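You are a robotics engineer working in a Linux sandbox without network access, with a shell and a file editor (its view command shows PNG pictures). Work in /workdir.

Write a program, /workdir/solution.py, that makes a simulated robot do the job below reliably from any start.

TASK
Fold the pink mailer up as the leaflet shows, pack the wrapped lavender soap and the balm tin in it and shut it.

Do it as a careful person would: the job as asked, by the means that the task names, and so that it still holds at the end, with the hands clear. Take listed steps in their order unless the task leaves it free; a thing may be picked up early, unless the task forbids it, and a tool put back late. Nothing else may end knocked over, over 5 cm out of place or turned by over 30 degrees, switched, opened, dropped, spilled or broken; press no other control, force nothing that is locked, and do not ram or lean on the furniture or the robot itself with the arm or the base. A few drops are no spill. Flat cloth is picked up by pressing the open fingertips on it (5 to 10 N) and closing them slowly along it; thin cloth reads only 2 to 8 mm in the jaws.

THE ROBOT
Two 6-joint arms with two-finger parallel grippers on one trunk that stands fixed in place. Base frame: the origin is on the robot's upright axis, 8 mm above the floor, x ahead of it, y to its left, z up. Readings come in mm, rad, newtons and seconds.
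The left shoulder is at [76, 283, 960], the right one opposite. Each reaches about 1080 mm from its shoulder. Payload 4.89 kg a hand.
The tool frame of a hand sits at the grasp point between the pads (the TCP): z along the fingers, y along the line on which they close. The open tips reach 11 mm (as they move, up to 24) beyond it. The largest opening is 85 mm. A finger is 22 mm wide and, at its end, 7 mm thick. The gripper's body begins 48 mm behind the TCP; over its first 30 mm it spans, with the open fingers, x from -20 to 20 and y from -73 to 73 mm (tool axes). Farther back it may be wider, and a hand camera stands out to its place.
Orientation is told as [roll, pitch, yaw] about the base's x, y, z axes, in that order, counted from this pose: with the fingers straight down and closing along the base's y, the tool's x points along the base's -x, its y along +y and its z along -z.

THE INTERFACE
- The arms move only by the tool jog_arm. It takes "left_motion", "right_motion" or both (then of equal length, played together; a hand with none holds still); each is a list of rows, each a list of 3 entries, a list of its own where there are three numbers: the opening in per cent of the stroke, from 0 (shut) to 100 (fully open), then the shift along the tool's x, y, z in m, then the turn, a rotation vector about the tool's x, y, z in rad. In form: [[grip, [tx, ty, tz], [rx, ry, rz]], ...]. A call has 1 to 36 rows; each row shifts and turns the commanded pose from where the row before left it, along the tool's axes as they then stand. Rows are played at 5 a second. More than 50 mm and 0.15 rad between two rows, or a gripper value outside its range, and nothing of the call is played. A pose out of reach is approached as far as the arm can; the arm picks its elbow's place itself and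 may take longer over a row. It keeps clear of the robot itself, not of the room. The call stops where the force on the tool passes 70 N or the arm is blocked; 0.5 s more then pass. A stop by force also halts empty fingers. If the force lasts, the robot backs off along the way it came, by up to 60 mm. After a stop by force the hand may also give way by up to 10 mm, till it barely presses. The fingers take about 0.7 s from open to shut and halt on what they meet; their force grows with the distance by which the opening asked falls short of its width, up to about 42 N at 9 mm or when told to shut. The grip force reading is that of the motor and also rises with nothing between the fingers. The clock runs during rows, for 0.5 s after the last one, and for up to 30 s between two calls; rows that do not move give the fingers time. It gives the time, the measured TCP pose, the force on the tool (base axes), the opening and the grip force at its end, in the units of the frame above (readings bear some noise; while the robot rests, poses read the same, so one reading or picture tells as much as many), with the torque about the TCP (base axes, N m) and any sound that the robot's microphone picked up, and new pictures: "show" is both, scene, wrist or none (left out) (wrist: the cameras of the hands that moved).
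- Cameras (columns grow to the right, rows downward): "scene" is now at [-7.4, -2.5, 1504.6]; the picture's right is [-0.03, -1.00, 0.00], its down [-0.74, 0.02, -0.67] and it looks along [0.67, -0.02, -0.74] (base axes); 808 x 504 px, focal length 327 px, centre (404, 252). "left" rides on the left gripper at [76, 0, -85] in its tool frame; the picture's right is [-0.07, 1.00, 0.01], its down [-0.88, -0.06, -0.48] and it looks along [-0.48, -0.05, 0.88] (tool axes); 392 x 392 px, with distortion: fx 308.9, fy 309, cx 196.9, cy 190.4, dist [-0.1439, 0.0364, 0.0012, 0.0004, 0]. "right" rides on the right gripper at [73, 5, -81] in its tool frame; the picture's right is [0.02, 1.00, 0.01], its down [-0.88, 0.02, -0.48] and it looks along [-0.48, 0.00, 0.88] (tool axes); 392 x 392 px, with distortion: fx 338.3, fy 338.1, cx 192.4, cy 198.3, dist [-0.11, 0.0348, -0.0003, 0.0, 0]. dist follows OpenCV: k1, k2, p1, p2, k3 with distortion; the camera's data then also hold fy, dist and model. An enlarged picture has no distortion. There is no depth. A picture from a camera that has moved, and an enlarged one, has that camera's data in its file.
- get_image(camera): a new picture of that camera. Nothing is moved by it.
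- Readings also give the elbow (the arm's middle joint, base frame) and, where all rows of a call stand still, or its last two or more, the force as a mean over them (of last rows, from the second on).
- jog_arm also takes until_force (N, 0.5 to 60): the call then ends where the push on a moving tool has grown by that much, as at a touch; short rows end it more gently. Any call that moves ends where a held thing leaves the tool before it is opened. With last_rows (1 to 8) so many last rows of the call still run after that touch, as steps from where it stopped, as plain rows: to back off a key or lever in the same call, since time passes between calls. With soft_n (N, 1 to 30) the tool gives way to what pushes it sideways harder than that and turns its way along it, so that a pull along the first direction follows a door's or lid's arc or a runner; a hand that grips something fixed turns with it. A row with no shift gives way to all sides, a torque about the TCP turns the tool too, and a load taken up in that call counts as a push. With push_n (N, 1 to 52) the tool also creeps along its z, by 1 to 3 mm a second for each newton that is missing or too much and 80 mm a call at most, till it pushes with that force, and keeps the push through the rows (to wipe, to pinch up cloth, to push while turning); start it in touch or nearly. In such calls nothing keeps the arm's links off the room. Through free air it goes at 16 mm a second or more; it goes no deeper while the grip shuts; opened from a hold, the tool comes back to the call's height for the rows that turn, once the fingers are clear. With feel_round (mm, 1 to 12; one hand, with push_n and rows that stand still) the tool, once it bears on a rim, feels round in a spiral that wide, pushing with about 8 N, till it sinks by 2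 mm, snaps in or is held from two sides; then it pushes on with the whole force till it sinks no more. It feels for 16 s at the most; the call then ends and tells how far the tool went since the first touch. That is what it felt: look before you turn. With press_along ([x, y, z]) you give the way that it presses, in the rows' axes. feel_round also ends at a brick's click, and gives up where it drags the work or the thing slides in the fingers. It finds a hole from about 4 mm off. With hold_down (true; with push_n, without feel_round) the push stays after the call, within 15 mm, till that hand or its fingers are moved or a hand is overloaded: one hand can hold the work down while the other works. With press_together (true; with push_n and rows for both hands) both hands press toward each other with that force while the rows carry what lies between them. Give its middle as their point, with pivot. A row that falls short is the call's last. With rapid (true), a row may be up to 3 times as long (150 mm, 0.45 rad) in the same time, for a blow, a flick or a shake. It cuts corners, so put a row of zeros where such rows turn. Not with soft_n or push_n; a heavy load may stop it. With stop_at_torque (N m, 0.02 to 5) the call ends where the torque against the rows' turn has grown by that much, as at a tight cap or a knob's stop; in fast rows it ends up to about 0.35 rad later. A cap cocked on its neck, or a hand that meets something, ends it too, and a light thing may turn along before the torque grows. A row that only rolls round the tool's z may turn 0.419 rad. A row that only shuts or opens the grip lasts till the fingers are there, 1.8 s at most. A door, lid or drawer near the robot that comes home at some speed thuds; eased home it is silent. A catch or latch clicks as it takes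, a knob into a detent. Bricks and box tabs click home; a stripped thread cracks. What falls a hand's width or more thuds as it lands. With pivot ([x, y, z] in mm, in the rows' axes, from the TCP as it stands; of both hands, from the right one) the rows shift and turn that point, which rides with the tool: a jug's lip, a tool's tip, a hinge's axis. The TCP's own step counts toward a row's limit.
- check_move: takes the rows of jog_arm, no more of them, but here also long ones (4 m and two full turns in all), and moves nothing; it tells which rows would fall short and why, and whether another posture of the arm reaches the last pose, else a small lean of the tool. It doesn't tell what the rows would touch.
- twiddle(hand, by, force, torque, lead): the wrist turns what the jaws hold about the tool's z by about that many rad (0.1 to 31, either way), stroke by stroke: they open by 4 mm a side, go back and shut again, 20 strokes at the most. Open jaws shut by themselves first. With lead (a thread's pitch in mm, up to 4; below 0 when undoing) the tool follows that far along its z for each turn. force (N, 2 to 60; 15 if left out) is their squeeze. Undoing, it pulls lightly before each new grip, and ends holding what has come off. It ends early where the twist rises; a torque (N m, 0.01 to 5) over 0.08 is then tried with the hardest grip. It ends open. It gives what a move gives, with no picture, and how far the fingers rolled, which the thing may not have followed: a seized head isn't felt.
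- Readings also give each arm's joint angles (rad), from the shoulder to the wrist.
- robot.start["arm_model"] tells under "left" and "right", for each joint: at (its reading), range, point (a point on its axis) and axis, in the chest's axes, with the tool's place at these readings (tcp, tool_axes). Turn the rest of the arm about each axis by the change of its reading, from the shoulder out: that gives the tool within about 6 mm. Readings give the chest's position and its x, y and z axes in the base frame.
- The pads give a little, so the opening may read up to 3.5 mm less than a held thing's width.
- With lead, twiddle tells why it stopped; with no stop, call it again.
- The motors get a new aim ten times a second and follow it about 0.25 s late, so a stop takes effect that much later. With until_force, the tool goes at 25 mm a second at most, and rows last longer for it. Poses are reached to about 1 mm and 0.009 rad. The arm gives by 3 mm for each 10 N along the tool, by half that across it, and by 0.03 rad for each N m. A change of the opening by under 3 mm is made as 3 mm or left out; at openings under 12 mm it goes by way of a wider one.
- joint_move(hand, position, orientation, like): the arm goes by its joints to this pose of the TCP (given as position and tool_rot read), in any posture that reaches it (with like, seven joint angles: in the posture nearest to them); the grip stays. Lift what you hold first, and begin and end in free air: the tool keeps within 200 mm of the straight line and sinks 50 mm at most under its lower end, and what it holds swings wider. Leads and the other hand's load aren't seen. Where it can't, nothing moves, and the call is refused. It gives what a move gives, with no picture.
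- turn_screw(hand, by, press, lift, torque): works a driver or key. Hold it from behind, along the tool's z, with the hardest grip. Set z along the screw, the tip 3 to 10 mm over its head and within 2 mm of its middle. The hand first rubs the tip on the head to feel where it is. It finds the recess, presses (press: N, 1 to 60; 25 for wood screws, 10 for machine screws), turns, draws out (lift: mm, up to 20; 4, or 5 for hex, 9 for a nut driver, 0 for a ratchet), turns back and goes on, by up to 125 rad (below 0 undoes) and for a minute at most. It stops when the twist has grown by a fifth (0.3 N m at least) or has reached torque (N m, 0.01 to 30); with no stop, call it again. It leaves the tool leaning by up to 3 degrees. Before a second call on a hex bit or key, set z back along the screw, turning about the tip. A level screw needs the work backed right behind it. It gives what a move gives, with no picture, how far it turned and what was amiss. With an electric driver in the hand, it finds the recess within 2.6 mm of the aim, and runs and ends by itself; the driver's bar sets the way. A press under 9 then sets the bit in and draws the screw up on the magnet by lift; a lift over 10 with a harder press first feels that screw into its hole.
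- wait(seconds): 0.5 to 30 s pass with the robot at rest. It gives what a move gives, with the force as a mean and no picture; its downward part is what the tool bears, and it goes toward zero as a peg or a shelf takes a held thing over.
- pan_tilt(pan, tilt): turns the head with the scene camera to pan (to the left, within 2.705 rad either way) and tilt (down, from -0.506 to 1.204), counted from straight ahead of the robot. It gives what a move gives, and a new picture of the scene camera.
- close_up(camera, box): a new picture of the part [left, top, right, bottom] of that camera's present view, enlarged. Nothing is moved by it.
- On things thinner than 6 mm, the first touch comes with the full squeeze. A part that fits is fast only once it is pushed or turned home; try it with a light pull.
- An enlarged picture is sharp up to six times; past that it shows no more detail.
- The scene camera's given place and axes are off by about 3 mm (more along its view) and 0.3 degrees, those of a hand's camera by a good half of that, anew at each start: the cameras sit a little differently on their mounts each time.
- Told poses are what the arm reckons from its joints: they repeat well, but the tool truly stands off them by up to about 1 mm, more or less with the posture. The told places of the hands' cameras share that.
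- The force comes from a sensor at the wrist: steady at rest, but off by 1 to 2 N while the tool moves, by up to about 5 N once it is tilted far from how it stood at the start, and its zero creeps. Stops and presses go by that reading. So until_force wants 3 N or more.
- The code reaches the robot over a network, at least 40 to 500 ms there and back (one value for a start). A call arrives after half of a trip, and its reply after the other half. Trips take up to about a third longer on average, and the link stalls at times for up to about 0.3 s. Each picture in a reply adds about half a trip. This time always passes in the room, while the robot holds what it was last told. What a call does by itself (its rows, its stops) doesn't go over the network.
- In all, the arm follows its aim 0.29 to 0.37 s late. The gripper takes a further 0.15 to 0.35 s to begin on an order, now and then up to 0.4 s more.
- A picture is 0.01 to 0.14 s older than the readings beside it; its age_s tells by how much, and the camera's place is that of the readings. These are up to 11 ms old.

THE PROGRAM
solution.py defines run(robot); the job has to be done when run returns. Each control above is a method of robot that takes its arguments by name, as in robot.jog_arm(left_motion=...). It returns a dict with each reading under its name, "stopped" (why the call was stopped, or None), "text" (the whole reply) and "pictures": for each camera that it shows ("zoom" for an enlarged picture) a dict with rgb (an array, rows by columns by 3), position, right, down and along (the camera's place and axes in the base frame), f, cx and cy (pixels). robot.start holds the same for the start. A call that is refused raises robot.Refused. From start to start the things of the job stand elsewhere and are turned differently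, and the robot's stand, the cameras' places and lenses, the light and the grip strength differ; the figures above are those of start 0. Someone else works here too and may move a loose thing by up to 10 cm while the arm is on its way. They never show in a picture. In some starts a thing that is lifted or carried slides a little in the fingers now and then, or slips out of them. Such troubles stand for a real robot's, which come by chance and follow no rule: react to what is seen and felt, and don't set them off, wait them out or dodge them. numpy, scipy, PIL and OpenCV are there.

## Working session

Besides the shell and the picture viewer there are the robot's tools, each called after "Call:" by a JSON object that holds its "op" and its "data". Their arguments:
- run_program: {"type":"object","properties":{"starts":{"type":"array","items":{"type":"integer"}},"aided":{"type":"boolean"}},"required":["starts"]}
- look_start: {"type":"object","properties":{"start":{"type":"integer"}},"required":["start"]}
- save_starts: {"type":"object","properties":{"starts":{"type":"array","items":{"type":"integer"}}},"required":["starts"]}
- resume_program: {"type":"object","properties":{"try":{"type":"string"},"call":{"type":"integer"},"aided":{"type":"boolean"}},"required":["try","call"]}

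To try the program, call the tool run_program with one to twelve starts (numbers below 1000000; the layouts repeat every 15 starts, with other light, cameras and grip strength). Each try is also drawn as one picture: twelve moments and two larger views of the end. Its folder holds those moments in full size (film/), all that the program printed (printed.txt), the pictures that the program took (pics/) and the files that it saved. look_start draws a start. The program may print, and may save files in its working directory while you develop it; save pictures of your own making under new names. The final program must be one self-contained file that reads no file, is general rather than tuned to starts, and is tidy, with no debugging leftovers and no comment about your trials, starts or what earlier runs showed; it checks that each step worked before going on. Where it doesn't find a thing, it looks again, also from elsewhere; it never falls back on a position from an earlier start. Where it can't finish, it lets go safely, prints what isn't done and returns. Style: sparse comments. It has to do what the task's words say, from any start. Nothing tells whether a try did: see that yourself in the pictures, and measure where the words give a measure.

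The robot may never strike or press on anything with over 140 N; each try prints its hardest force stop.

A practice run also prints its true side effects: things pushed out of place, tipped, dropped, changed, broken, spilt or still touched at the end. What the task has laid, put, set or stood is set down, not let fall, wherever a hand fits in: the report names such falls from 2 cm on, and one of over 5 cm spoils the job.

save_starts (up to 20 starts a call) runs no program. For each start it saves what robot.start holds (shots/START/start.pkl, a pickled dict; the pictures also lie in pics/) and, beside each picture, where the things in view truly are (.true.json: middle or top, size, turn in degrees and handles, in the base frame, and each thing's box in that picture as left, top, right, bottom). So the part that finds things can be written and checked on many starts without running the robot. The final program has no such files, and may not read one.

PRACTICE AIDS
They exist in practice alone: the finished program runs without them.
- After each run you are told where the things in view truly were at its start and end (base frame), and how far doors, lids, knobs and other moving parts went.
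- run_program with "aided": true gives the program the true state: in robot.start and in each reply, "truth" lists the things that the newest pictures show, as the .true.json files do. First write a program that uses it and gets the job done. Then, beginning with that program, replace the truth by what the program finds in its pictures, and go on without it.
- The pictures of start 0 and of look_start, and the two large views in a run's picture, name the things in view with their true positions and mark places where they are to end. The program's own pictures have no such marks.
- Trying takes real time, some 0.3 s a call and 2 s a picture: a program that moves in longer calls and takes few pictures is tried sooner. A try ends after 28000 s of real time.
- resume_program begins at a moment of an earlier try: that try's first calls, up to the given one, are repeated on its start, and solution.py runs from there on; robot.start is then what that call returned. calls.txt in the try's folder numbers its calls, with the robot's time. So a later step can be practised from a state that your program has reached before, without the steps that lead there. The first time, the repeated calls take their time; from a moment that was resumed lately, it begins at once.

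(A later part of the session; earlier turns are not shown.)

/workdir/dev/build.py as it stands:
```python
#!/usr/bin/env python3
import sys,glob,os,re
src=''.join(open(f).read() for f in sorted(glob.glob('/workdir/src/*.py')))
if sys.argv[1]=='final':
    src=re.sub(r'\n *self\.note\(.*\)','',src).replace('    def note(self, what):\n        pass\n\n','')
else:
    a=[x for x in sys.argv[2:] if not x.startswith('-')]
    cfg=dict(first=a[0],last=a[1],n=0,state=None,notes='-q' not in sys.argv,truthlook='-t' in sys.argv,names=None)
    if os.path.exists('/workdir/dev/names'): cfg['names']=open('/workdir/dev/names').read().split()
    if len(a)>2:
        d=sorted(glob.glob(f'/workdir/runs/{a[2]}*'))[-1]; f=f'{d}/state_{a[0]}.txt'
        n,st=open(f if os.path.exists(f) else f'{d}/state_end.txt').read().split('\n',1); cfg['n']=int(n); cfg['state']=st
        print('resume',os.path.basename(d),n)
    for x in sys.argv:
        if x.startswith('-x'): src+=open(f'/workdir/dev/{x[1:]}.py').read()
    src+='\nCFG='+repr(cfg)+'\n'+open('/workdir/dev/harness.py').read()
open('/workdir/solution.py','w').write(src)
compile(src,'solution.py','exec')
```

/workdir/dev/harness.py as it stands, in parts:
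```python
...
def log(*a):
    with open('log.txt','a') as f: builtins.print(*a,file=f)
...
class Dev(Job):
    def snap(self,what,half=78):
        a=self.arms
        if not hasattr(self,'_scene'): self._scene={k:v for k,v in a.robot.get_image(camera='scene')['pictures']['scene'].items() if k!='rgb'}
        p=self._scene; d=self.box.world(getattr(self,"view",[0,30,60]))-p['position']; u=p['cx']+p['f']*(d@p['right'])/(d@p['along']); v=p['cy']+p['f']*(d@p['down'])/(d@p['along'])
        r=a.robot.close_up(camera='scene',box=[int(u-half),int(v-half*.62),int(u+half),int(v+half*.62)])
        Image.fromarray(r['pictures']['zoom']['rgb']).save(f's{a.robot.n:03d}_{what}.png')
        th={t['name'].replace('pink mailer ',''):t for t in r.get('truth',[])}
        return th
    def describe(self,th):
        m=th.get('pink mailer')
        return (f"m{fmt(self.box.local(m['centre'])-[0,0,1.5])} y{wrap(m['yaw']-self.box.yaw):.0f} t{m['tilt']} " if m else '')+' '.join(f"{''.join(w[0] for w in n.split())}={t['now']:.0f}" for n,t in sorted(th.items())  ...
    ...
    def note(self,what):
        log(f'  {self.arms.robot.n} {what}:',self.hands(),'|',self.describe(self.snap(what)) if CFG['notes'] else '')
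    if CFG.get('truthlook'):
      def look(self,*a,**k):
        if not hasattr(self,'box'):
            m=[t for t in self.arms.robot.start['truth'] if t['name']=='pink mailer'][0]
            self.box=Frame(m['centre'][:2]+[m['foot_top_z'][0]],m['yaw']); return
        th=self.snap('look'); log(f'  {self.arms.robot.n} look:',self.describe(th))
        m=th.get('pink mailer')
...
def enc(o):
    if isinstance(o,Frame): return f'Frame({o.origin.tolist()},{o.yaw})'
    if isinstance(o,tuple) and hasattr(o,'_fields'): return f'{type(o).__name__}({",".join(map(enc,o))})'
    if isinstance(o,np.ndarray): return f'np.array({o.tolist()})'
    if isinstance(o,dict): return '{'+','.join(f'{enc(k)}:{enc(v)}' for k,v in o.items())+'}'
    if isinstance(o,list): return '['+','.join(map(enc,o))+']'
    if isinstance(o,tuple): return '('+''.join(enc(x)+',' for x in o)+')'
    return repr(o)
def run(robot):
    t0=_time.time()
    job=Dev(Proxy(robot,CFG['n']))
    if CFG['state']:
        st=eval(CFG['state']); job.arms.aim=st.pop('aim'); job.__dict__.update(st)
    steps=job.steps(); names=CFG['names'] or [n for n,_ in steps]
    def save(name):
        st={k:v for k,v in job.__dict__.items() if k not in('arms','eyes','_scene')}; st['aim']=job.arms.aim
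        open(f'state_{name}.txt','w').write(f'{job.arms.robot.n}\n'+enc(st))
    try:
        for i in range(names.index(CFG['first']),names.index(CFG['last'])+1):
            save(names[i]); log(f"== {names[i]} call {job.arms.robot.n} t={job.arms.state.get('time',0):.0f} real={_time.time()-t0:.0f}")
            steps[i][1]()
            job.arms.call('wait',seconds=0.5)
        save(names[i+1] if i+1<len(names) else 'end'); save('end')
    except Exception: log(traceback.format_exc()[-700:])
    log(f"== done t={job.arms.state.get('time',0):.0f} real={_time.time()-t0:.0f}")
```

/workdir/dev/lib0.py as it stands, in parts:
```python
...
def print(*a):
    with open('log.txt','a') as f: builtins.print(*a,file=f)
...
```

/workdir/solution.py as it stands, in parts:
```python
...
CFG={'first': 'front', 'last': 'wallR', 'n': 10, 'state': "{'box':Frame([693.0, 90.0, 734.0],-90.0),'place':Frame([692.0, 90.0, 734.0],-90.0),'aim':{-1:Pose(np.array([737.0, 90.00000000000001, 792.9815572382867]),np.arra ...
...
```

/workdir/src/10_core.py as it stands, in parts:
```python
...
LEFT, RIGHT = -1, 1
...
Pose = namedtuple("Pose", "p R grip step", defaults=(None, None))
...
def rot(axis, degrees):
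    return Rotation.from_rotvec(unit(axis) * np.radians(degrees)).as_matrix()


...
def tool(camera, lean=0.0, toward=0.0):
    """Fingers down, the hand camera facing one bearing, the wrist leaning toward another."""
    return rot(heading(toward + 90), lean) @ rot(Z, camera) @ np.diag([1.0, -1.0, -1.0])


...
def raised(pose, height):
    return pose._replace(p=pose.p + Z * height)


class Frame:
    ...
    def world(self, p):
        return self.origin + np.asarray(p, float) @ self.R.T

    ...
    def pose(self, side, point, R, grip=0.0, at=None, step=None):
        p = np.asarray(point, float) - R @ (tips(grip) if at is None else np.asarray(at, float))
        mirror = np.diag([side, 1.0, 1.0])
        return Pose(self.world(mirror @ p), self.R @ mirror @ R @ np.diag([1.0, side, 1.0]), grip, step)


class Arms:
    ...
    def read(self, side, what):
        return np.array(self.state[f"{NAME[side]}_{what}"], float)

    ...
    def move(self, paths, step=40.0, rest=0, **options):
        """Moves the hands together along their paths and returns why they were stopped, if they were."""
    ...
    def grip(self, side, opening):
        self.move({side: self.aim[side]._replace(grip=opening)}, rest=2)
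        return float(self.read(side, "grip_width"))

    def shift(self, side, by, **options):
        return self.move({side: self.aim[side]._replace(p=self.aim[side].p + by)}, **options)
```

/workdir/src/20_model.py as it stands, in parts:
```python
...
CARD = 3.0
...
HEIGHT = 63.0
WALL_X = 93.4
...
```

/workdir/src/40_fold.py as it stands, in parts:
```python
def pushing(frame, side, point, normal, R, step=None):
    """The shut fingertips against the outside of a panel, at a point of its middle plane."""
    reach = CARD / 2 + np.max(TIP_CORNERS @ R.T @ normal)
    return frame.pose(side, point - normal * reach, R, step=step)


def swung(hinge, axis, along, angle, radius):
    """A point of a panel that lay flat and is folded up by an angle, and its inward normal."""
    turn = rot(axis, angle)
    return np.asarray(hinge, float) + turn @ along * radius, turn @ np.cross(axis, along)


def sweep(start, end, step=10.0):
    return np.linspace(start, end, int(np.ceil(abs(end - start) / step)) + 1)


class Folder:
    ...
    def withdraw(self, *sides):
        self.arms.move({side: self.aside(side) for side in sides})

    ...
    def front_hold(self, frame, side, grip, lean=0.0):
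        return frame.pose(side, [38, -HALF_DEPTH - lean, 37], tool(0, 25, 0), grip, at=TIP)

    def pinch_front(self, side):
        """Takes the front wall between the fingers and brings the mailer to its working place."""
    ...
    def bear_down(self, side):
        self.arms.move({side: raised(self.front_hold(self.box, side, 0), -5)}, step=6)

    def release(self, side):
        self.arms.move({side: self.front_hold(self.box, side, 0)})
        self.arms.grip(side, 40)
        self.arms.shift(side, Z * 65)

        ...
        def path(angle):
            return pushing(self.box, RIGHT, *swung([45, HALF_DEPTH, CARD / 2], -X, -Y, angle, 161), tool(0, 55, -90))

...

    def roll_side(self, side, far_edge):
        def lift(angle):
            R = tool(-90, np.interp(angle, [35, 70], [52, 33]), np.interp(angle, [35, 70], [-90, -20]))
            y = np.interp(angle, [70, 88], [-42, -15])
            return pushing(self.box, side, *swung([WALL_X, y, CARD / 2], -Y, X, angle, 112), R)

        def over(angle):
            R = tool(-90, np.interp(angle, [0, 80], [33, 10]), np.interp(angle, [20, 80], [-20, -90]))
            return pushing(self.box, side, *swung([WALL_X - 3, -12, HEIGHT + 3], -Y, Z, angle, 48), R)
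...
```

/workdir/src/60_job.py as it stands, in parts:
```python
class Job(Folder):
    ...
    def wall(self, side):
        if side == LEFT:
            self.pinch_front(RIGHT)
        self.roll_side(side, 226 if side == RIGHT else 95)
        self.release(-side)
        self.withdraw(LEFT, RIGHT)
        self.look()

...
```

Call:
{"op": "resume_program", "data": {"try": "015_start13", "call": 10, "aided": true}}

```text
start 13: the program ran to its end; ended at 236 s after 105 calls; force stops 0; side effects: none; picture: runs/021_start13/film.png
truly, at the start (base frame, mm): pink mailer middle [741.0, 118.0, 735.0], turned -84.0 degrees; wrapped lavender soap middle [732.0, -189.0, 743.0], turned 122.0 degrees; pink mailer inside top [745.0, 118.0, 737.0], turned -84.0 degrees; balm tin middle [868.0, 316.0, 742.0], turned -11.0 degrees; pink mailer left inner wall middle [720.0, 311.0, 735.0], turned to 0.0 degrees (shut 90.0, open 0.0); pink mailer left wall top middle [724.0, 277.0, 735.0], turned to 0.0 degrees (shut 90.0, open 0.0); pink mailer left front ear middle [643.0, 223.0, 735.0], turned to -0.0 degrees (shut 90.0, open 0.0); pink mailer right front ear middle [667.0, -6.0, 735.0], turned to -0.0 degrees (shut 90.0, open 0.0); pink mailer left outer wall middle [728.0, 242.0, 735.0], turned to -0.0 degrees (shut 90.0, open 0.0); pink mailer right inner wall middle [762.0, -75.0, 735.0], turned to 0.0 degrees (shut 90.0, open 0.0); pink mailer right wall top middle [758.0, -41.0, 735.0], turned to 0.0 degrees (shut 90.0, open 0.0); pink mailer left back ear middle [815.0, 241.0, 735.0], turned to 0.0 degrees (shut 90.0, open 0.0); pink mailer right outer wall middle [754.0, -6.0, 735.0], turned to -0.0 degrees (shut 90.0, open 0.0);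 pink mailer front wall middle [654.0, 109.0, 735.0], turned to 0.0 degrees (shut 90.0, open 0.0); shoe spray can middle [763.0, -377.0, 811.0], turned 122.0 degrees; pink mailer left lid wing middle [904.0, 241.0, 735.0], turned to 0.0 degrees (shut 90.0, open 0.0)
truly, at the end (base frame, mm): pink mailer middle [693.0, 91.0, 735.0], turned -90.0 degrees; wrapped lavender soap middle [732.0, -189.0, 743.0], turned 122.0 degrees; pink mailer inside top [697.0, 91.0, 737.0], turned -90.0 degrees; balm tin middle [868.0, 316.0, 742.0], turned -11.0 degrees; pink mailer right wall top middle [694.0, -42.0, 788.0], turned to 38.2 degrees (shut 90.0, open 0.0); pink mailer right inner wall middle [694.0, -14.0, 803.0], turned to 67.7 degrees (shut 90.0, open 0.0); pink mailer left inner wall middle [692.0, 285.0, 737.0], turned to 0.6 degrees (shut 90.0, open 0.0); pink mailer left lid wing middle [768.0, 197.0, 852.0], turned to 0.2 degrees (shut 90.0, open 0.0); pink mailer right lid wing middle [769.0, -14.0, 852.0], turned to 0.3 degrees (shut 90.0, open 0.0); pink mailer left front ear middle [659.0, 183.0, 767.0], turned to 84.2 degrees (shut 90.0, open 0.0); pink mailer right front ear middle [660.0, 0.0, 767.0], turned to 86.9 degrees (shut 90.0, open 0.0); pink mailer left wall top middle [692.0, 251.0, 736.0], turned to 0.8 degrees (shut 90.0, open 0.0); pink mailer right outer wall middle [694.0, -22.0, 760.0], turned to 51.0 degrees (shut 90.0, open 0.0); pink mailer left outer wall middle [693.0, 216.0, 736.0], turned to 0.5 degrees (shut 90.0, open 0.0); pink mailer left back ear middle [729.0, 184.0, 769.0], turned to 83.3 degrees (shut 90.0, open 0.0); pink mailer right back ear middle [731.0, -2.0, 769.0], turned to 81.4 degrees (shut 90.0, open 0.0)
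truly, parts that move: pink mailer left inner wall turns from 90 (shut) to 0 (open) degrees: 0 at the start, 0 to 0.6 on the way, 0.6 at the end; pink mailer left wall top turns from 90 (shut) to 0 (open) degrees: 0 at the start, -0.3 to 0.8 on the way, 0.8 at the end; pink mailer left front ear turns from 90 (shut) to 0 (open) degrees: -0 at the start, -70.1 to 154.7 on the way, 84.2 at the end; pink mailer right front ear turns from 90 (shut) to 0 (open) degrees: -0 at the start, -70.1 to 159.2 on the way, 86.9 at the end; pink mailer left outer wall turns from 90 (shut) to 0 (open) degrees: -0 at the start, -0 to 4 on the way, 0.5 at the end; pink mailer right inner wall turns from 90 (shut) to 0 (open) degrees: 0 at the start, 0 to 121.6 on the way, 67.7 at the end; pink mailer right wall top turns from 90 (shut) to 0 (open) degrees: 0 at the start, 0 to 70.4 on the way, 38.2 at the end; pink mailer left back ear turns from 90 (shut) to 0 (open) degrees: 0 at the start, -50.2 to 153.1 on the way, 83.3 at the end
```

```bash
cd /workdir && dev/l 's[0-9]*' -12:
```

```text
/workdir/runs/021_start13
== front call 10 t=14 real=0
  #15 stopped in row 5 (left hand): the held thing left the tool; the commanded pose is now the measured one
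  20 pressed: l(-70,30,2)F(0,-3,27)g85.0 r(44,-8,23)F(0,7,14)g0.0 | m(0,2,-0) y1 t0 bw=30 fw=159 lfe=-70 rfe=-70
== back call 25 t=52 real=59
  33 pressed: l(-185,-1,6)F(2,-5,27)g85.0 r(31,11,27)F(7,-6,48)g0.0 | m(-1,-1,-0) y0 t0 bw=154 fw=77 lbe=-43 lfe=-33 rbe=-43
  38 pressed: l(-185,-0,6)F(3,-4,27)g85.0 r(30,9,26)F(4,-7,46)g0.0 | m(-1,-1,-0) y0 t0 bw=156 fw=77 lbe=-50 lfe=-33 l=-5 rbe=-50
  40 rest: l(-185,-0,6)F(3,-7,30)g85.0 r(94,127,134)F(1,1,1)g0.0 | m(-1,-1,-0) y0 t0 bw=91 lbe=-27 lfe=-33 rbe=-27
  45 look: m(-1,-1,-0) y0 t0 lbe=-27 lfe=-33 rfe=-33
== earsL call 46 t=104 real=148
  52 flap: l(-57,-29,23)F(-0,0,1)g0.0 r(38,-56,37)F(1,-0,11)g2.7 | m(1,-0,-0) y0 t0 bw=88 fw=90 lbe=-27 lfe=155 rfe=-33
  58 flap: l(-55,32,20)F(-0,-2,0)g0.0 r(38,-57,36)F(2,-1,11)g2.7 | m(2,1,-0) y0 t0 bw=78 fw=90 lbe=153 lfe=84 rbe=-27 rfe=-33
  62 ears: r(38,-57,36)F(2,-0,10)g2.7 | m(1,-0,-0) y0 t0 bw=78 fw=89 lbe=84 lfe=84 rbe=-27 rfe=-33
  68 look: m(1,-1,-0) y0 t0 lbe=84 lfe=84 rbe=-26 rfe=-33
== earsR call 69 t=153 real=263
  75 flap: l(-38,-55,37)F(2,-1,12)g2.7 r(57,-30,23)F(0,1,0)g0.0 | m(-1,2,-0) y0 t0 bw=78 fw=90 lbe=84 lfe=84 rbe=-26 rfe=159
  81 flap: l(-38,-55,37)F(2,-0,12)g2.7 r(56,31,21)F(1,0,-0)g0.0 | m(-1,3,-0) y1 t0 bw=79 fw=90 lbe=84 lfe=84 rbe=149 rfe=87
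  85 ears: l(-38,-55,37)F(2,0,10)g2.7 | m(-1,3,-0) y0 t0 bw=77 fw=90 lbe=84 lfe=84 rbe=81 rfe=87
== wallR call 87 t=195 real=368
  89 under: l(-42,-56,56)F(1,-1,-1)g2.7 r(205,-44,15)F(2,1,-1)g0.0 | m(-1,1,18) y0 t8 bw=77 fw=84 lbe=84 lfe=84 low=4 rbe=81 rfe=87
  92 up: l(-38,-49,39)F(1,11,12)g6.5 r(107,-20,114)F(4,-10,1)g0.0 | m(-12,15,2) y10 t1 bw=78 fw=87 lbe=84 lfe=84 rbe=87 rfe=88 row=81 rwt=4
  94 over: l(-38,-54,36)F(0,0,10)g3.0 r(43,-13,67)F(2,0,2)g0.0 | m(-2,4,-0) y1 t0 bw=78 fw=89 lbe=83 lfe=84 rbe=99 rfe=90 riw=24 row=90 rwt=70
  96 open: l(-38,-55,37)F(1,-0,10)g2.7 r(81,-11,64)F(-2,1,2)g71.1 | m(-1,3,-0) y0 t0 bw=78 fw=90 lbe=83 lfe=84 rbe=88 rfe=89 riw=33 row=83 rwt=70
  98 in: l(-38,-55,37)F(1,-0,10)g2.7 r(81,-11,48)F(-0,1,2)g61.9 | m(-1,3,-0) y0 t0 bw=78 fw=90 lbe=83 lfe=84 rbe=88 rfe=89 riw=64 row=86 rwt=59
  100 in: l(-37,-55,37)F(1,-0,10)g2.7 r(78,-11,37)F(-0,1,2)g39.9 | m(-1,3,-0) y0 t0 bw=78 fw=90 lbe=83 lfe=84 rbe=89 rfe=89 riw=77 row=88 rwt=62
  102 in: l(-37,-55,37)F(2,-1,10)g2.7 r(83,-12,30)F(-3,-1,3)g24.7 | m(0,3,-0) y0 t0 bw=79 fw=90 lbe=83 lfe=84 rbe=89 rfe=89 riw=100 row=89 rwt=58
  104 in: l(-37,-55,37)F(4,-1,10)g2.7 r(88,-12,29)F(-6,-2,4)g15.6 | m(0,2,-0) y0 t0 bw=79 fw=90 lbe=83 lfe=84 rbe=90 rfe=90 riw=113 row=90 rwt=57
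  106 squeezed: l(-37,-55,37)F(3,-0,11)g2.7 r(90,-11,28)F(1,-2,3)g9.1 | m(0,3,-0) y0 t0 bw=80 fw=90 lbe=83 lfe=84 rbe=90 rfe=90 riw=122 row=90 rwt=58
  114 look: m(-1,1,-0) y0 t0 lbe=83 lfe=84 rbe=81 rfe=87 riw=68 row=51 rwt=38
== done t=236 real=465
```

View /tmp/s.png

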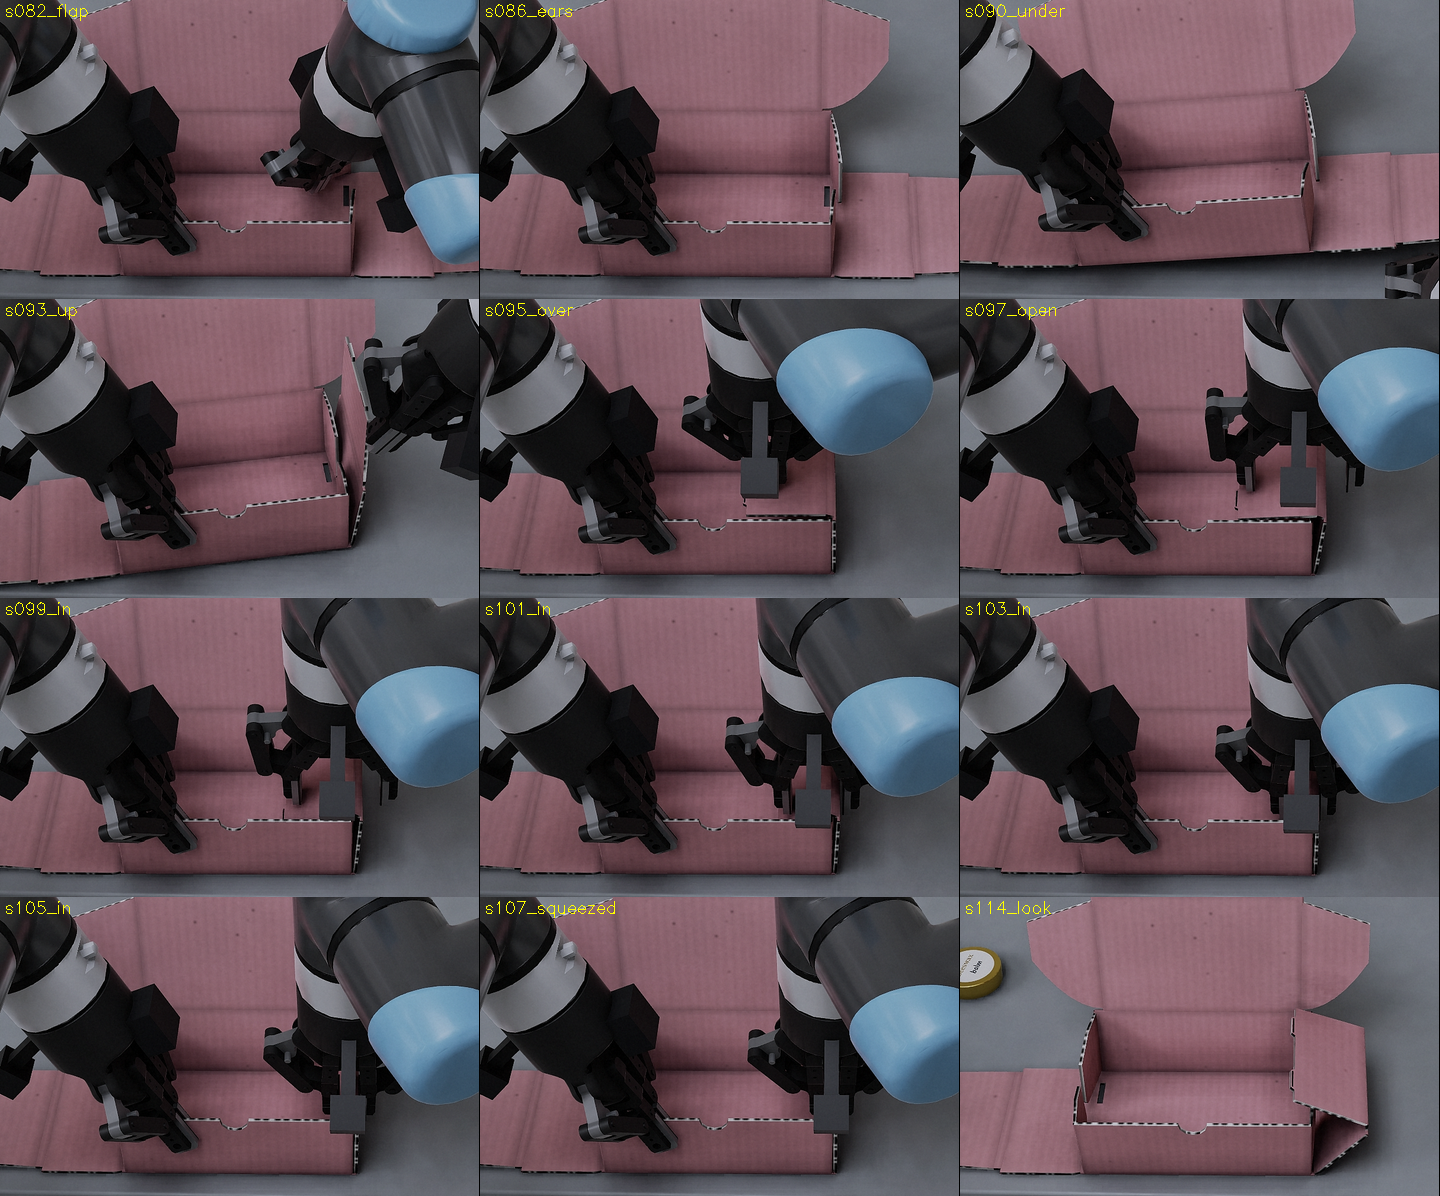

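```bash
cd /workdir && ls runs/021_start13 | grep -v '^s[01]'; tail -22 runs/021_start13/calls.txt | cut -c1-250
```

```text
calls.txt
film
film.png
log.txt
pics
printed.txt
solution.py
state_back.txt
state_earsL.txt
state_earsR.txt
state_end.txt
state_front.txt
state_wallL.txt
state_wallR.txt
94 209.3 s jog_arm
95 209.4 s close_up
96 212.9 s jog_arm
97 213.0 s close_up
98 215.1 s jog_arm
99 215.2 s close_up
100 217.1 s jog_arm
101 217.2 s close_up
102 219.1 s jog_arm
103 219.2 s close_up
104 221.1 s jog_arm
105 221.2 s close_up
106 223.3 s jog_arm
107 223.4 s close_up
108 226.1 s jog_arm
109 227.3 s jog_arm
110 228.3 s jog_arm
111 230.3 s jog_arm
112 231.5 s jog_arm
113 233.9 s jog_arm
114 234.1 s close_up
115 235.5 s wait
```

```bash
cd /workdir && python3 - <<'E'
p='/workdir/dev/harness.py'; s=open(p).read()
s=s.replace('''self.describe(self.snap(what)) if CFG['notes'] else '')
''','''self.describe(self.snap(what)) if CFG['notes'] else '')
        self.save(self.arms.robot.n)
    def save(job,name):
        st={k:v for k,v in job.__dict__.items() if k not in('arms','eyes','_scene')}; st['aim']=job.arms.aim
        open('states.txt','a').write(f'{name} {job.arms.robot.n} {enc(st)}\\n')
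''')
a=s.index("    def save(name):"); b=s.index("    try:\n        for i in")
s=s[:a]+"    save=job.save\n    if CFG['last']=='x': steps=[('x',job.x)]; names=['x']; CFG['first']='x'\n"+s[b:]
open(p,'w').write(s)
p='/workdir/dev/build.py'; s=open(p).read()
a=s.index("        d=sorted("); b=s.index("        print('resume'")
s=s[:a]+'''        d=sorted(glob.glob(f'/workdir/runs/{a[2]}*'))[-1]
        S={l.split(' ',1)[0]:l.strip().split(' ',2)[1:] for l in open(f'{d}/states.txt')}
        n,st=S[a[0]] if a[0] in S else S['end']; cfg['n']=int(n); cfg['state']=st
'''+s[b:]
open(p,'w').write(s)
import glob,os
for d in glob.glob('/workdir/runs/0*'):
    for f in glob.glob(d+'/state_*.txt'):
        n,st=open(f).read().split('\n',1); open(d+'/states.txt','a').write(f"{os.path.basename(f)[6:-4]} {n} {st}\n")
E
python3 - <<'E'
l=[l for l in open('/workdir/runs/021_start13/states.txt') if l.startswith('wallR')][0]
open('/workdir/runs/021_start13/states.txt','a').write('107 107 '+l.split(' ',2)[2])
E
cat > dev/x1.py <<'E'
def _x(self):
    side=RIGHT
    def astride(inner, outer, z):
        return self.box.pose(side, [(inner + outer) / 2, -10, z], tool(-90, 10, -90), outer - inner, step=5)
    self.arms.aim[RIGHT]=astride(84,96,26)._replace(grip=0)
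    for i in range(3):
        self.arms.shift(RIGHT,Z*-7,step=3); self.note('down')
    self.arms.grip(side, 35)
    self.note('open')
    self.arms.shift(side, Z * 80)
    self.withdraw(RIGHT)
    self.note('off')
Job.x=_x
E
dev/build.py dev 107 x 021 -t -x1
```

```text
resume 021_start13 107
```

Call:
{"op": "resume_program", "data": {"try": "021_start13", "call": 107, "aided": true}}

```text
start 13: the program ran to its end; ended at 237 s after 13 calls; force stops 0; side effects: gift box front is still touched; picture: runs/022_start13/film.png
truly, at the start (base frame, mm): pink mailer middle [741.0, 118.0, 735.0], turned -84.0 degrees; wrapped lavender soap middle [732.0, -189.0, 743.0], turned 122.0 degrees; pink mailer inside top [745.0, 118.0, 737.0], turned -84.0 degrees; balm tin middle [868.0, 316.0, 742.0], turned -11.0 degrees; pink mailer left inner wall middle [720.0, 311.0, 735.0], turned to 0.0 degrees (shut 90.0, open 0.0); pink mailer left wall top middle [724.0, 277.0, 735.0], turned to 0.0 degrees (shut 90.0, open 0.0); pink mailer left front ear middle [643.0, 223.0, 735.0], turned to -0.0 degrees (shut 90.0, open 0.0); pink mailer right front ear middle [667.0, -6.0, 735.0], turned to -0.0 degrees (shut 90.0, open 0.0); pink mailer left outer wall middle [728.0, 242.0, 735.0], turned to -0.0 degrees (shut 90.0, open 0.0); pink mailer right inner wall middle [762.0, -75.0, 735.0], turned to 0.0 degrees (shut 90.0, open 0.0); pink mailer right wall top middle [758.0, -41.0, 735.0], turned to 0.0 degrees (shut 90.0, open 0.0); pink mailer left back ear middle [815.0, 241.0, 735.0], turned to 0.0 degrees (shut 90.0, open 0.0); pink mailer right outer wall middle [754.0, -6.0, 735.0], turned to -0.0 degrees (shut 90.0, open 0.0); pink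 mailer front wall middle [654.0, 109.0, 735.0], turned to 0.0 degrees (shut 90.0, open 0.0); shoe spray can middle [763.0, -377.0, 811.0], turned 122.0 degrees; pink mailer left lid wing middle [904.0, 241.0, 735.0], turned to 0.0 degrees (shut 90.0, open 0.0)
truly, at the end (base frame, mm): pink mailer middle [695.0, 91.0, 735.0], turned -90.0 degrees; wrapped lavender soap middle [732.0, -189.0, 743.0], turned 122.0 degrees; pink mailer inside top [699.0, 91.0, 737.0], turned -90.0 degrees; pink mailer front wall middle [638.0, 90.0, 767.0], turned to 89.6 degrees (shut 90.0, open 0.0); pink mailer left front ear middle [662.0, 183.0, 766.0], turned to 84.2 degrees (shut 90.0, open 0.0); pink mailer left back ear middle [731.0, 184.0, 769.0], turned to 83.3 degrees (shut 90.0, open 0.0); pink mailer left outer wall middle [694.0, 216.0, 736.0], turned to 0.5 degrees (shut 90.0, open 0.0); pink mailer back wall middle [756.0, 91.0, 767.0], turned to 81.2 degrees (shut 90.0, open 0.0); pink mailer left wall top middle [694.0, 251.0, 736.0], turned to 0.8 degrees (shut 90.0, open 0.0); pink mailer right front ear middle [663.0, -1.0, 766.0], turned to 86.9 degrees (shut 90.0, open 0.0); pink mailer lid middle [769.0, 91.0, 852.0], turned to -0.1 degrees (shut 90.0, open 0.0); pink mailer left lid wing middle [769.0, 196.0, 852.0], turned to 0.2 degrees (shut 90.0, open 0.0); pink mailer right inner wall middle [695.0, -13.0, 802.0], turned to 70.8 degrees (shut 90.0, open 0.0); pink mailer left inner wall middle [694.0, 285.0, 737.0], turned to 0.6 degrees (shut 90.0, open 0.0); pink mailer right back ear middle [732.0, -3.0, 769.0], turned to 81.4 degrees (shut 90.0, open 0.0); pink mailer right outer wall middle [695.0, -22.0, 760.0], turned to 51.5 degrees (shut 90.0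, open 0.0)
truly, parts that move: pink mailer left inner wall turns from 90 (shut) to 0 (open) degrees: 0 at the start, 0 to 0.6 on the way, 0.6 at the end; pink mailer left wall top turns from 90 (shut) to 0 (open) degrees: 0 at the start, -0.3 to 0.8 on the way, 0.8 at the end; pink mailer left front ear turns from 90 (shut) to 0 (open) degrees: -0 at the start, -70.1 to 154.7 on the way, 84.2 at the end; pink mailer right front ear turns from 90 (shut) to 0 (open) degrees: -0 at the start, -70.1 to 159.2 on the way, 86.9 at the end; pink mailer left outer wall turns from 90 (shut) to 0 (open) degrees: -0 at the start, -0 to 4 on the way, 0.5 at the end; pink mailer right inner wall turns from 90 (shut) to 0 (open) degrees: 0 at the start, 0 to 121.6 on the way, 70.8 at the end; pink mailer right wall top turns from 90 (shut) to 0 (open) degrees: 0 at the start, 0 to 70.4 on the way, 37.6 at the end; pink mailer left back ear turns from 90 (shut) to 0 (open) degrees: 0 at the start, -50.2 to 153.1 on the way, 83.3 at the end
```

```bash
cd /workdir && dev/l
```

```text
/workdir/runs/022_start13
== x call 107 t=223 real=0
  108 down: l(-37,-55,37)F(3,1,10)g2.7 r(90,-11,28)F(3,-3,17)g9.1 | m(0,3,-0) y0 t0 bw=81 fw=90 lbe=83 rbe=90 rfe=90 riw=121 row=90 rwt=58
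  111 down: l(-37,-55,37)F(2,2,8)g2.7 r(90,-11,28)F(4,-6,28)g9.1 | m(0,3,-0) y0 t0 bw=81 fw=90 lbe=83 rbe=90 rfe=90 riw=120 row=90 rwt=59
  113 down: l(-37,-55,37)F(2,3,8)g2.7 r(90,-11,28)F(7,-10,42)g9.1 | m(0,3,-0) y0 t0 bw=81 fw=90 lbe=83 rbe=90 rfe=90 riw=120 row=90 rwt=60
  115 open: l(-37,-55,36)F(2,-1,10)g2.7 r(90,-12,29)F(-1,0,0)g35.0 | m(0,3,-0) y0 t0 bw=81 fw=90 lbe=83 rbe=89 rfe=89 riw=104 row=89 rwt=57
  118 off: l(-38,-55,36)F(0,-1,12)g2.7 | m(-1,3,-0) y0 t0 bw=81 fw=90 lbe=83 lfe=84 rbe=81 rfe=87 riw=71 row=52
== done t=237 real=44
```

```bash
cd /workdir && cat > dev/x1.py <<'E'
def _x(self):
    side=RIGHT
    def astride(inner, outer, z):
        return self.box.pose(side, [(inner + outer) / 2, -10, z], tool(-90, 10, -90), outer - inner, step=5)
    self.arms.aim[RIGHT]=astride(84,96,26)._replace(grip=0)
    self.arms.move({side:astride(74,96,29)},rest=2)
    self.release(LEFT)
    self.note('rel')
    R=tool(0,33,0)
    self.arms.move({LEFT:[self.box.pose(LEFT,p,R) for p in ([185,-50,125],[185,105,125],[92,105,125])]},step=30)
    for y in (75,66):
        self.arms.move({LEFT:self.box.pose(LEFT,[92,y,125],R)},step=8); self.note('push')
    self.arms.move({side:astride(83,96,26)},rest=2); self.note('in')
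    self.arms.grip(side,0); self.note('sq')
    for i in range(2):
        self.arms.shift(RIGHT,Z*-7,step=3); self.note('down')
    self.arms.grip(side, 35)
    self.note('open')
    self.arms.move({LEFT:[self.box.pose(LEFT,p,R) for p in ([92,105,125],[185,105,125])]},step=30)
    self.arms.shift(side, Z * 80)
    self.withdraw(RIGHT)
    self.note('off')
Job.x=_x
E
dev/build.py dev 107 x 021 -t -x1
```

```text
resume 021_start13 107
```

Call:
{"op": "resume_program", "data": {"try": "021_start13", "call": 107, "aided": true}}

```text
start 13: the program ran to its end; ended at 256 s after 26 calls; force stops 0; side effects: gift box right side is still touched; gift box right inner is still touched; picture: runs/023_start13/film.png
truly, at the start (base frame, mm): pink mailer middle [741.0, 118.0, 735.0], turned -84.0 degrees; wrapped lavender soap middle [732.0, -189.0, 743.0], turned 122.0 degrees; pink mailer inside top [745.0, 118.0, 737.0], turned -84.0 degrees; balm tin middle [868.0, 316.0, 742.0], turned -11.0 degrees; pink mailer left inner wall middle [720.0, 311.0, 735.0], turned to 0.0 degrees (shut 90.0, open 0.0); pink mailer left wall top middle [724.0, 277.0, 735.0], turned to 0.0 degrees (shut 90.0, open 0.0); pink mailer left front ear middle [643.0, 223.0, 735.0], turned to -0.0 degrees (shut 90.0, open 0.0); pink mailer right front ear middle [667.0, -6.0, 735.0], turned to -0.0 degrees (shut 90.0, open 0.0); pink mailer left outer wall middle [728.0, 242.0, 735.0], turned to -0.0 degrees (shut 90.0, open 0.0); pink mailer right inner wall middle [762.0, -75.0, 735.0], turned to 0.0 degrees (shut 90.0, open 0.0); pink mailer right wall top middle [758.0, -41.0, 735.0], turned to 0.0 degrees (shut 90.0, open 0.0); pink mailer left back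 ear middle [815.0, 241.0, 735.0], turned to 0.0 degrees (shut 90.0, open 0.0); pink mailer right outer wall middle [754.0, -6.0, 735.0], turned to -0.0 degrees (shut 90.0, open 0.0); pink mailer front wall middle [654.0, 109.0, 735.0], turned to 0.0 degrees (shut 90.0, open 0.0); shoe spray can middle [763.0, -377.0, 811.0], turned 122.0 degrees; pink mailer left lid wing middle [904.0, 241.0, 735.0], turned to 0.0 degrees (shut 90.0, open 0.0)
truly, at the end (base frame, mm): pink mailer middle [496.0, -167.0, 882.0], turned -22.0 degrees; wrapped lavender soap middle [732.0, -189.0, 743.0], turned 122.0 degrees; balm tin middle [868.0, 316.0, 742.0], turned -11.0 degrees; pink mailer right front ear middle [569.0, -179.0, 955.0], turned to 88.1 degrees (shut 90.0, open 0.0); pink mailer right wall top middle [598.0, -144.0, 937.0], turned to 39.8 degrees (shut 90.0, open 0.0); pink mailer right outer wall middle [589.0, -174.0, 924.0], turned to 83.4 degrees (shut 90.0, open 0.0); pink mailer right inner wall middle [570.0, -144.0, 924.0], turned to 85.3 degrees (shut 90.0, open 0.0); pink mailer right back ear middle [599.0, -161.0, 891.0], turned to 88.1 degrees (shut 90.0, open 0.0); pink mailer front wall middle [478.0, -155.0, 947.0], turned to 81.4 degrees (shut 90.0, open 0.0); pink mailer right lid wing middle [647.0, -82.0, 893.0], turned to -0.0 degrees (shut 90.0, open 0.0); pink mailer back wall middle [529.0, -124.0, 840.0], turned to 81.4 degrees (shut 90.0, open 0.0); pink mailer lid middle [555.0, -44.0, 860.0], turned to -0.0 degrees (shut 90.0, open 0.0); pink mailer left front ear middle [408.0, -113.0, 897.0], turned to 84.1 degrees (shut 90.0, open 0.0); pink mailer left back ear middle [438.0, -95.0, 833.0], turned to 83.2 degrees (shut 90.0,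 open 0.0); pink mailer tuck flap middle [580.0, 32.0, 879.0], turned to 0.0 degrees (shut 90.0, open 0.0); pink mailer left outer wall middle [387.0, -122.0, 843.0], turned to 0.7 degrees (shut 90.0, open 0.0)
truly, parts that move: pink mailer left inner wall turns from 90 (shut) to 0 (open) degrees: 0 at the start, 0 to 0.6 on the way, 0.6 at the end; pink mailer left wall top turns from 90 (shut) to 0 (open) degrees: 0 at the start, 0 to 0.8 on the way, 0.8 at the end; pink mailer left front ear turns from 90 (shut) to 0 (open) degrees: -0 at the start, -0 to 84.2 on the way, 84.1 at the end; pink mailer right front ear turns from 90 (shut) to 0 (open) degrees: -0 at the start, -0 to 89.9 on the way, 88.1 at the end; pink mailer left outer wall turns from 90 (shut) to 0 (open) degrees: -0 at the start, -0 to 0.7 on the way, 0.7 at the end; pink mailer right inner wall turns from 90 (shut) to 0 (open) degrees: 0 at the start, 0 to 121.6 on the way, 85.3 at the end; pink mailer right wall top turns from 90 (shut) to 0 (open) degrees: 0 at the start, 0 to 60.6 on the way, 39.8 at the end; pink mailer left back ear turns from 90 (shut) to 0 (open) degrees: 0 at the start, 0 to 83.3 on the way, 83.2 at the end
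```

```bash
cd /workdir && dev/l
```

```text
/workdir/runs/023_start13
== x call 107 t=223 real=0
  111 rel: l(-38,-56,104)F(1,-1,-1)g39.9 r(86,-11,30)F(0,0,-0)g22.4 | m(1,2,-0) y1 t0 bw=81 fw=87 lbe=83 lfe=84 rbe=89 rfe=89 riw=105 row=89 rwt=56
  115 push: l(-92,75,126)F(2,-0,1)g0.0 r(86,-11,30)F(1,0,-0)g22.4 | m(1,2,-0) y1 t0 bw=89 fw=87 lbe=83 lfe=84 rbe=89 rfe=89 riw=105 row=89 rwt=56
  117 push: l(-92,66,126)F(1,-0,0)g0.0 r(86,-11,30)F(1,-0,-0)g22.4 | m(1,1,-0) y1 t0 bw=91 fw=87 lbe=83 lfe=84 rbe=90 rfe=89 riw=105 row=89 rwt=56
  119 in: l(-92,66,125)F(1,-1,-0)g0.0 r(90,-11,27)F(-1,1,2)g12.5 | m(0,1,-0) y1 t0 bw=91 fw=87 lbe=83 lfe=84 rbe=90 rfe=90 riw=115 row=90 rwt=60
  121 sq: l(-92,66,126)F(1,-0,0)g0.0 r(90,-12,27)F(0,0,-0)g9.1 | m(0,2,-0) y0 t0 bw=91 fw=87 lbe=83 lfe=84 rbe=90 rfe=90 riw=119 row=90 rwt=60
  123 down: l(-92,66,126)F(1,-0,-0)g0.0 r(90,-12,27)F(2,-4,14)g9.1 | m(-1,2,-0) y0 t0 bw=91 fw=87 lbe=83 lfe=84 rbe=90 rfe=90 riw=119 row=90 rwt=60
  125 down: l(-92,66,126)F(1,0,-1)g0.0 r(90,-12,27)F(5,-7,27)g9.1 | m(-1,2,-0) y0 t0 bw=91 fw=87 lbe=83 lfe=84 rbe=90 rfe=90 riw=119 row=90 rwt=61
  127 open: l(-92,66,126)F(1,-1,-0)g0.0 r(90,-12,29)F(-0,0,1)g35.3 | m(6,1,-0) y1 t0 bw=91 fw=86 lbe=83 lfe=84 rbe=89 rfe=89 riw=98 row=88 rwt=54
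  131 off: l(-185,104,126)F(1,-1,-0)g0.0 | m(258,-196,146) y68 t69 bw=81 fw=81 lbe=83 lfe=84 rbe=88 rfe=88 riw=85 row=83 rwt=40
== done t=256 real=72
```

```bash
cd /workdir
python3 - <<'E'
p='/workdir/src/40_fold.py'; s=open(p).read()
a=s.index("    def roll_side")
s=s[:a]+'''    def square_back(self, side):
        points = [185, -20, 125], [185, 115, 125], [92, 115, 125], [90, 85, 125], [90, 64, 125], [92, 105, 125], [190, 105, 125]
        self.arms.move({side: [self.box.pose(side, point, tool(0, 33, -8)) for point in points]}, step=30)

    def roll_side(self, side, far_edge):
        def lift(angle):
            R = tool(-10, 36, -40)
            if angle < 60:
                edge = swung([WALL_X, -6, CARD / 2], -Y, X, angle, 131)[0]
                return self.box.pose(side, edge, R, at=[-12, 0, -2])
            return pushing(self.box, side, *swung([WALL_X, -8, CARD / 2], -Y, X, angle, 110), R)

        def over(angle):
            R = tool(np.interp(angle, [30, 90], [-10, -90]), np.interp(angle, [0, 80], [36, 10]),
                     np.interp(angle, [20, 80], [-40, -90]))
            return pushing(self.box, side, *swung([WALL_X - 3, -12, HEIGHT + 3], -Y, Z, angle, 48), R)

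        def astride(inner, outer, z):
            return self.box.pose(side, [(inner + outer) / 2, -10, z], tool(-90, 10, -90), outer - inner, step=5)

        held = self.front_hold(self.box, -side, 0)
        pivot = self.box.world([-side * far_edge, 0, 0])
        tilt = rot(self.box.R @ Y, -side * np.degrees(52 / (far_edge + 225)))
        outside = lift(16)._replace(p=lift(16).p + self.box.R @ X * side * 40)
        self.arms.move({side: raised(outside, 70), -side: Pose(pivot + tilt @ (held.p - pivot), tilt @ held.R, 0)})
        self.arms.move({side: [outside, lift(16)._replace(step=10)]}, step=25)
        self.note("under")
        self.bear_down(-side)
        self.arms.move({side: [lift(a) for a in sweep(20, 88)]}, step=15)
        self.note("up")
        self.arms.move({side: [over(a) for a in sweep(10, 100)]}, step=12)
        self.note("over")
        self.arms.move({side: astride(46, 116, 58)}, rest=3)
        self.note("open")
        self.arms.heard = ""
        for inner, outer, z in ((50, 112, 46), (58, 98, 35), (72, 96, 28), (84, 96, 24)):
            self.arms.move({side: astride(inner, outer, z)}, rest=2)
            self.note("in")
        width = self.arms.grip(side, 0)
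        self.note("squeezed")
        self.arms.grip(side, 70)
        self.arms.shift(side, self.box.R @ [0, -25, 70])
        return width
'''
open(p,'w').write(s)
p='/workdir/src/60_job.py'; s=open(p).read()
s=s.replace('''            self.pinch_front(RIGHT)
''','''            self.pinch_front(RIGHT)
        self.square_back(side)
''')
open(p,'w').write(s)
E
dev/build.py dev lay wallL -t && python3 dev/mock.py 13; dev/build.py dev wallR wallR 021 -t
```

```text
== lay call 0 t=0 real=0
== front call 6 t=7 real=0
== back call 18 t=41 real=0
== earsL call 33 t=80 real=0
== earsR call 56 t=126 real=0
== wallR call 74 t=166 real=1
== wallL call 103 t=205 real=1
== done t=250 real=1
['roll_side:353', 'wall:409'] {'hands(14, 7)': 17.37}
['roll_side:353', 'wall:409'] {'hands(6, 14)': 17.37}
resume 021_start13 87
```

Call:
{"op": "resume_program", "data": {"try": "021_start13", "call": 87, "aided": true}}

```text
start 13: the program ran to its end; ended at 243 s after 30 calls; force stops 0; side effects: none; picture: runs/024_start13/film.png
truly, at the start (base frame, mm): pink mailer middle [741.0, 118.0, 735.0], turned -84.0 degrees; wrapped lavender soap middle [732.0, -189.0, 743.0], turned 122.0 degrees; pink mailer inside top [745.0, 118.0, 737.0], turned -84.0 degrees; balm tin middle [868.0, 316.0, 742.0], turned -11.0 degrees; pink mailer left inner wall middle [720.0, 311.0, 735.0], turned to 0.0 degrees (shut 90.0, open 0.0); pink mailer left wall top middle [724.0, 277.0, 735.0], turned to 0.0 degrees (shut 90.0, open 0.0); pink mailer left front ear middle [643.0, 223.0, 735.0], turned to -0.0 degrees (shut 90.0, open 0.0); pink mailer right front ear middle [667.0, -6.0, 735.0], turned to -0.0 degrees (shut 90.0, open 0.0); pink mailer left outer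 wall middle [728.0, 242.0, 735.0], turned to -0.0 degrees (shut 90.0, open 0.0); pink mailer right inner wall middle [762.0, -75.0, 735.0], turned to 0.0 degrees (shut 90.0, open 0.0); pink mailer right wall top middle [758.0, -41.0, 735.0], turned to 0.0 degrees (shut 90.0, open 0.0); pink mailer left back ear middle [815.0, 241.0, 735.0], turned to 0.0 degrees (shut 90.0, open 0.0); pink mailer right outer wall middle [754.0, -6.0, 735.0], turned to -0.0 degrees (shut 90.0, open 0.0); pink mailer front wall middle [654.0, 109.0, 735.0], turned to 0.0 degrees (shut 90.0, open 0.0); shoe spray can middle [763.0, -377.0, 811.0], turned 122.0 degrees; pink mailer left lid wing middle [904.0, 241.0, 735.0], turned to 0.0 degrees (shut 90.0, open 0.0)
truly, at the end (base frame, mm): pink mailer middle [694.0, 90.0, 735.0], turned -90.0 degrees; wrapped lavender soap middle [738.0, -186.0, 743.0], turned 115.0 degrees; pink mailer inside top [698.0, 90.0, 737.0], turned -90.0 degrees; balm tin middle [868.0, 316.0, 742.0], turned -11.0 degrees; pink mailer left lid wing middle [758.0, 196.0, 853.0], turned to 0.2 degrees (shut 90.0, open 0.0); pink mailer right lid wing middle [758.0, -15.0, 853.0], turned to 0.6 degrees (shut 90.0, open 0.0); pink mailer right wall top middle [694.0, 0.0, 799.0], turned to 74.0 degrees (shut 90.0, open 0.0); pink mailer left inner wall middle [693.0, 285.0, 738.0], turned to 1.0 degrees (shut 90.0, open 0.0); pink mailer left front ear middle [662.0, 183.0, 766.0], turned to 84.4 degrees (shut 90.0, open 0.0); pink mailer right front ear middle [663.0, 0.0, 766.0], turned to 89.5 degrees (shut 90.0, open 0.0); pink mailer left wall top middle [693.0, 250.0, 736.0], turned to 1.2 degrees (shut 90.0, open 0.0); pink mailer right outer wall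 middle [694.0, -3.0, 767.0], turned to 89.8 degrees (shut 90.0, open 0.0); pink mailer right inner wall middle [694.0, 4.0, 769.0], turned to 105.1 degrees (shut 90.0, open 0.0); pink mailer left outer wall middle [693.0, 215.0, 736.0], turned to 0.7 degrees (shut 90.0, open 0.0); pink mailer left back ear middle [727.0, 183.0, 767.0], turned to 83.6 degrees (shut 90.0, open 0.0); pink mailer right back ear middle [728.0, 0.0, 767.0], turned to 89.5 degrees (shut 90.0, open 0.0)
truly, parts that move: pink mailer left inner wall turns from 90 (shut) to 0 (open) degrees: 0 at the start, 0 to 1.1 on the way, 1 at the end; pink mailer left wall top turns from 90 (shut) to 0 (open) degrees: 0 at the start, -0.3 to 1.3 on the way, 1.2 at the end; pink mailer left front ear turns from 90 (shut) to 0 (open) degrees: -0 at the start, -70.1 to 154.7 on the way, 84.4 at the end; pink mailer right front ear turns from 90 (shut) to 0 (open) degrees: -0 at the start, -70.1 to 159.2 on the way, 89.5 at the end; pink mailer left outer wall turns from 90 (shut) to 0 (open) degrees: -0 at the start, -0 to 3.8 on the way, 0.7 at the end; pink mailer right inner wall turns from 90 (shut) to 0 (open) degrees: 0 at the start, 0 to 109.2 on the way, 105.1 at the end; pink mailer right wall top turns from 90 (shut) to 0 (open) degrees: 0 at the start, 0 to 90 on the way, 74 at the end; pink mailer left back ear turns from 90 (shut) to 0 (open) degrees: 0 at the start, -50.2 to 153.1 on the way, 83.6 at the end
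```

```bash
cd /workdir && dev/l
```

```text
/workdir/runs/024_start13
== wallR call 87 t=195 real=0
  90 under: l(-43,-56,59)F(1,-0,-1)g2.7 r(219,2,12)F(2,2,0)g0.0 | m(-2,1,20) y0 t9 bw=89 fw=83 lbe=84 lfe=84 low=4 rbe=81 rfe=87
  94 up: l(-38,-55,36)F(-2,-1,11)g2.7 r(110,-9,113)F(2,1,1)g0.0 | m(-1,2,-0) y0 t0 bw=86 fw=90 lbe=84 rbe=88 rfe=89 riw=6 row=82 rwt=7
  96 over: l(-38,-56,36)F(-1,-1,11)g2.7 r(43,-13,64)F(0,0,1)g0.0 | m(-1,2,-0) y0 t0 bw=86 fw=90 lbe=84 lfe=84 rbe=90 rfe=90 riw=11 row=90 rwt=84
  98 open: l(-38,-56,36)F(2,-1,10)g2.7 r(80,-11,61)F(-4,0,3)g71.1 | m(-1,2,-0) y0 t0 bw=86 fw=90 lbe=84 rbe=88 rfe=89 riw=16 row=80 rwt=90
  100 in: l(-37,-56,36)F(2,-1,10)g2.7 r(81,-11,49)F(-2,-1,3)g62.7 | m(-1,2,-0) y0 t0 bw=86 fw=90 lbe=84 lfe=84 rbe=88 rfe=89 riw=50 row=82 rwt=70
  102 in: l(-37,-56,37)F(3,-1,11)g2.7 r(78,-11,37)F(0,0,1)g39.9 | m(0,2,-0) y0 t0 bw=86 fw=90 lbe=84 rbe=89 rfe=89 riw=60 row=87 rwt=78
  104 in: l(-37,-56,37)F(3,-1,11)g2.7 r(84,-11,29)F(-1,1,-2)g24.3 | m(0,2,-0) y0 t0 bw=86 fw=90 lbe=84 lfe=84 rbe=89 rfe=89 riw=71 row=89 rwt=87
  106 in: l(-37,-56,37)F(4,-0,10)g2.7 r(87,-12,29)F(-6,0,6)g17.1 | m(0,2,-0) y0 t0 bw=86 fw=90 lbe=84 rbe=89 rfe=90 riw=89 row=89 rwt=80
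  108 squeezed: l(-37,-56,37)F(3,-1,11)g2.7 r(90,-11,29)F(1,-1,7)g9.1 | m(0,2,-0) y0 t0 bw=86 fw=90 lbe=84 lfe=84 rbe=90 rfe=90 riw=109 row=90 rwt=71
  116 look: m(0,2,-0) y0 t0 lbe=84 lfe=84 rbe=90 rfe=90 riw=105 row=90 rwt=74
== done t=243 real=119
```

```bash
cd /workdir
cat > dev/x1.py <<'E'
def _x(self):
    side=RIGHT
    R=tool(0,15,-70)
    on=self.box.pose(side,[80,-8,69],R)
    self.arms.move({side:[raised(on,40),raised(on,5)]})
    for z in (-5,-12,-20):
        self.arms.move({side:raised(on,z)},step=4); self.note('top')
    log(self.arms.state['text'])
    self.arms.move({side:raised(on,40)}); self.note('off')
    self.withdraw(side)
    self.wall(LEFT)
Job.x=_x
E
dev/build.py dev end x 024 -t -x1
```

```text
resume 024_start13 117
```

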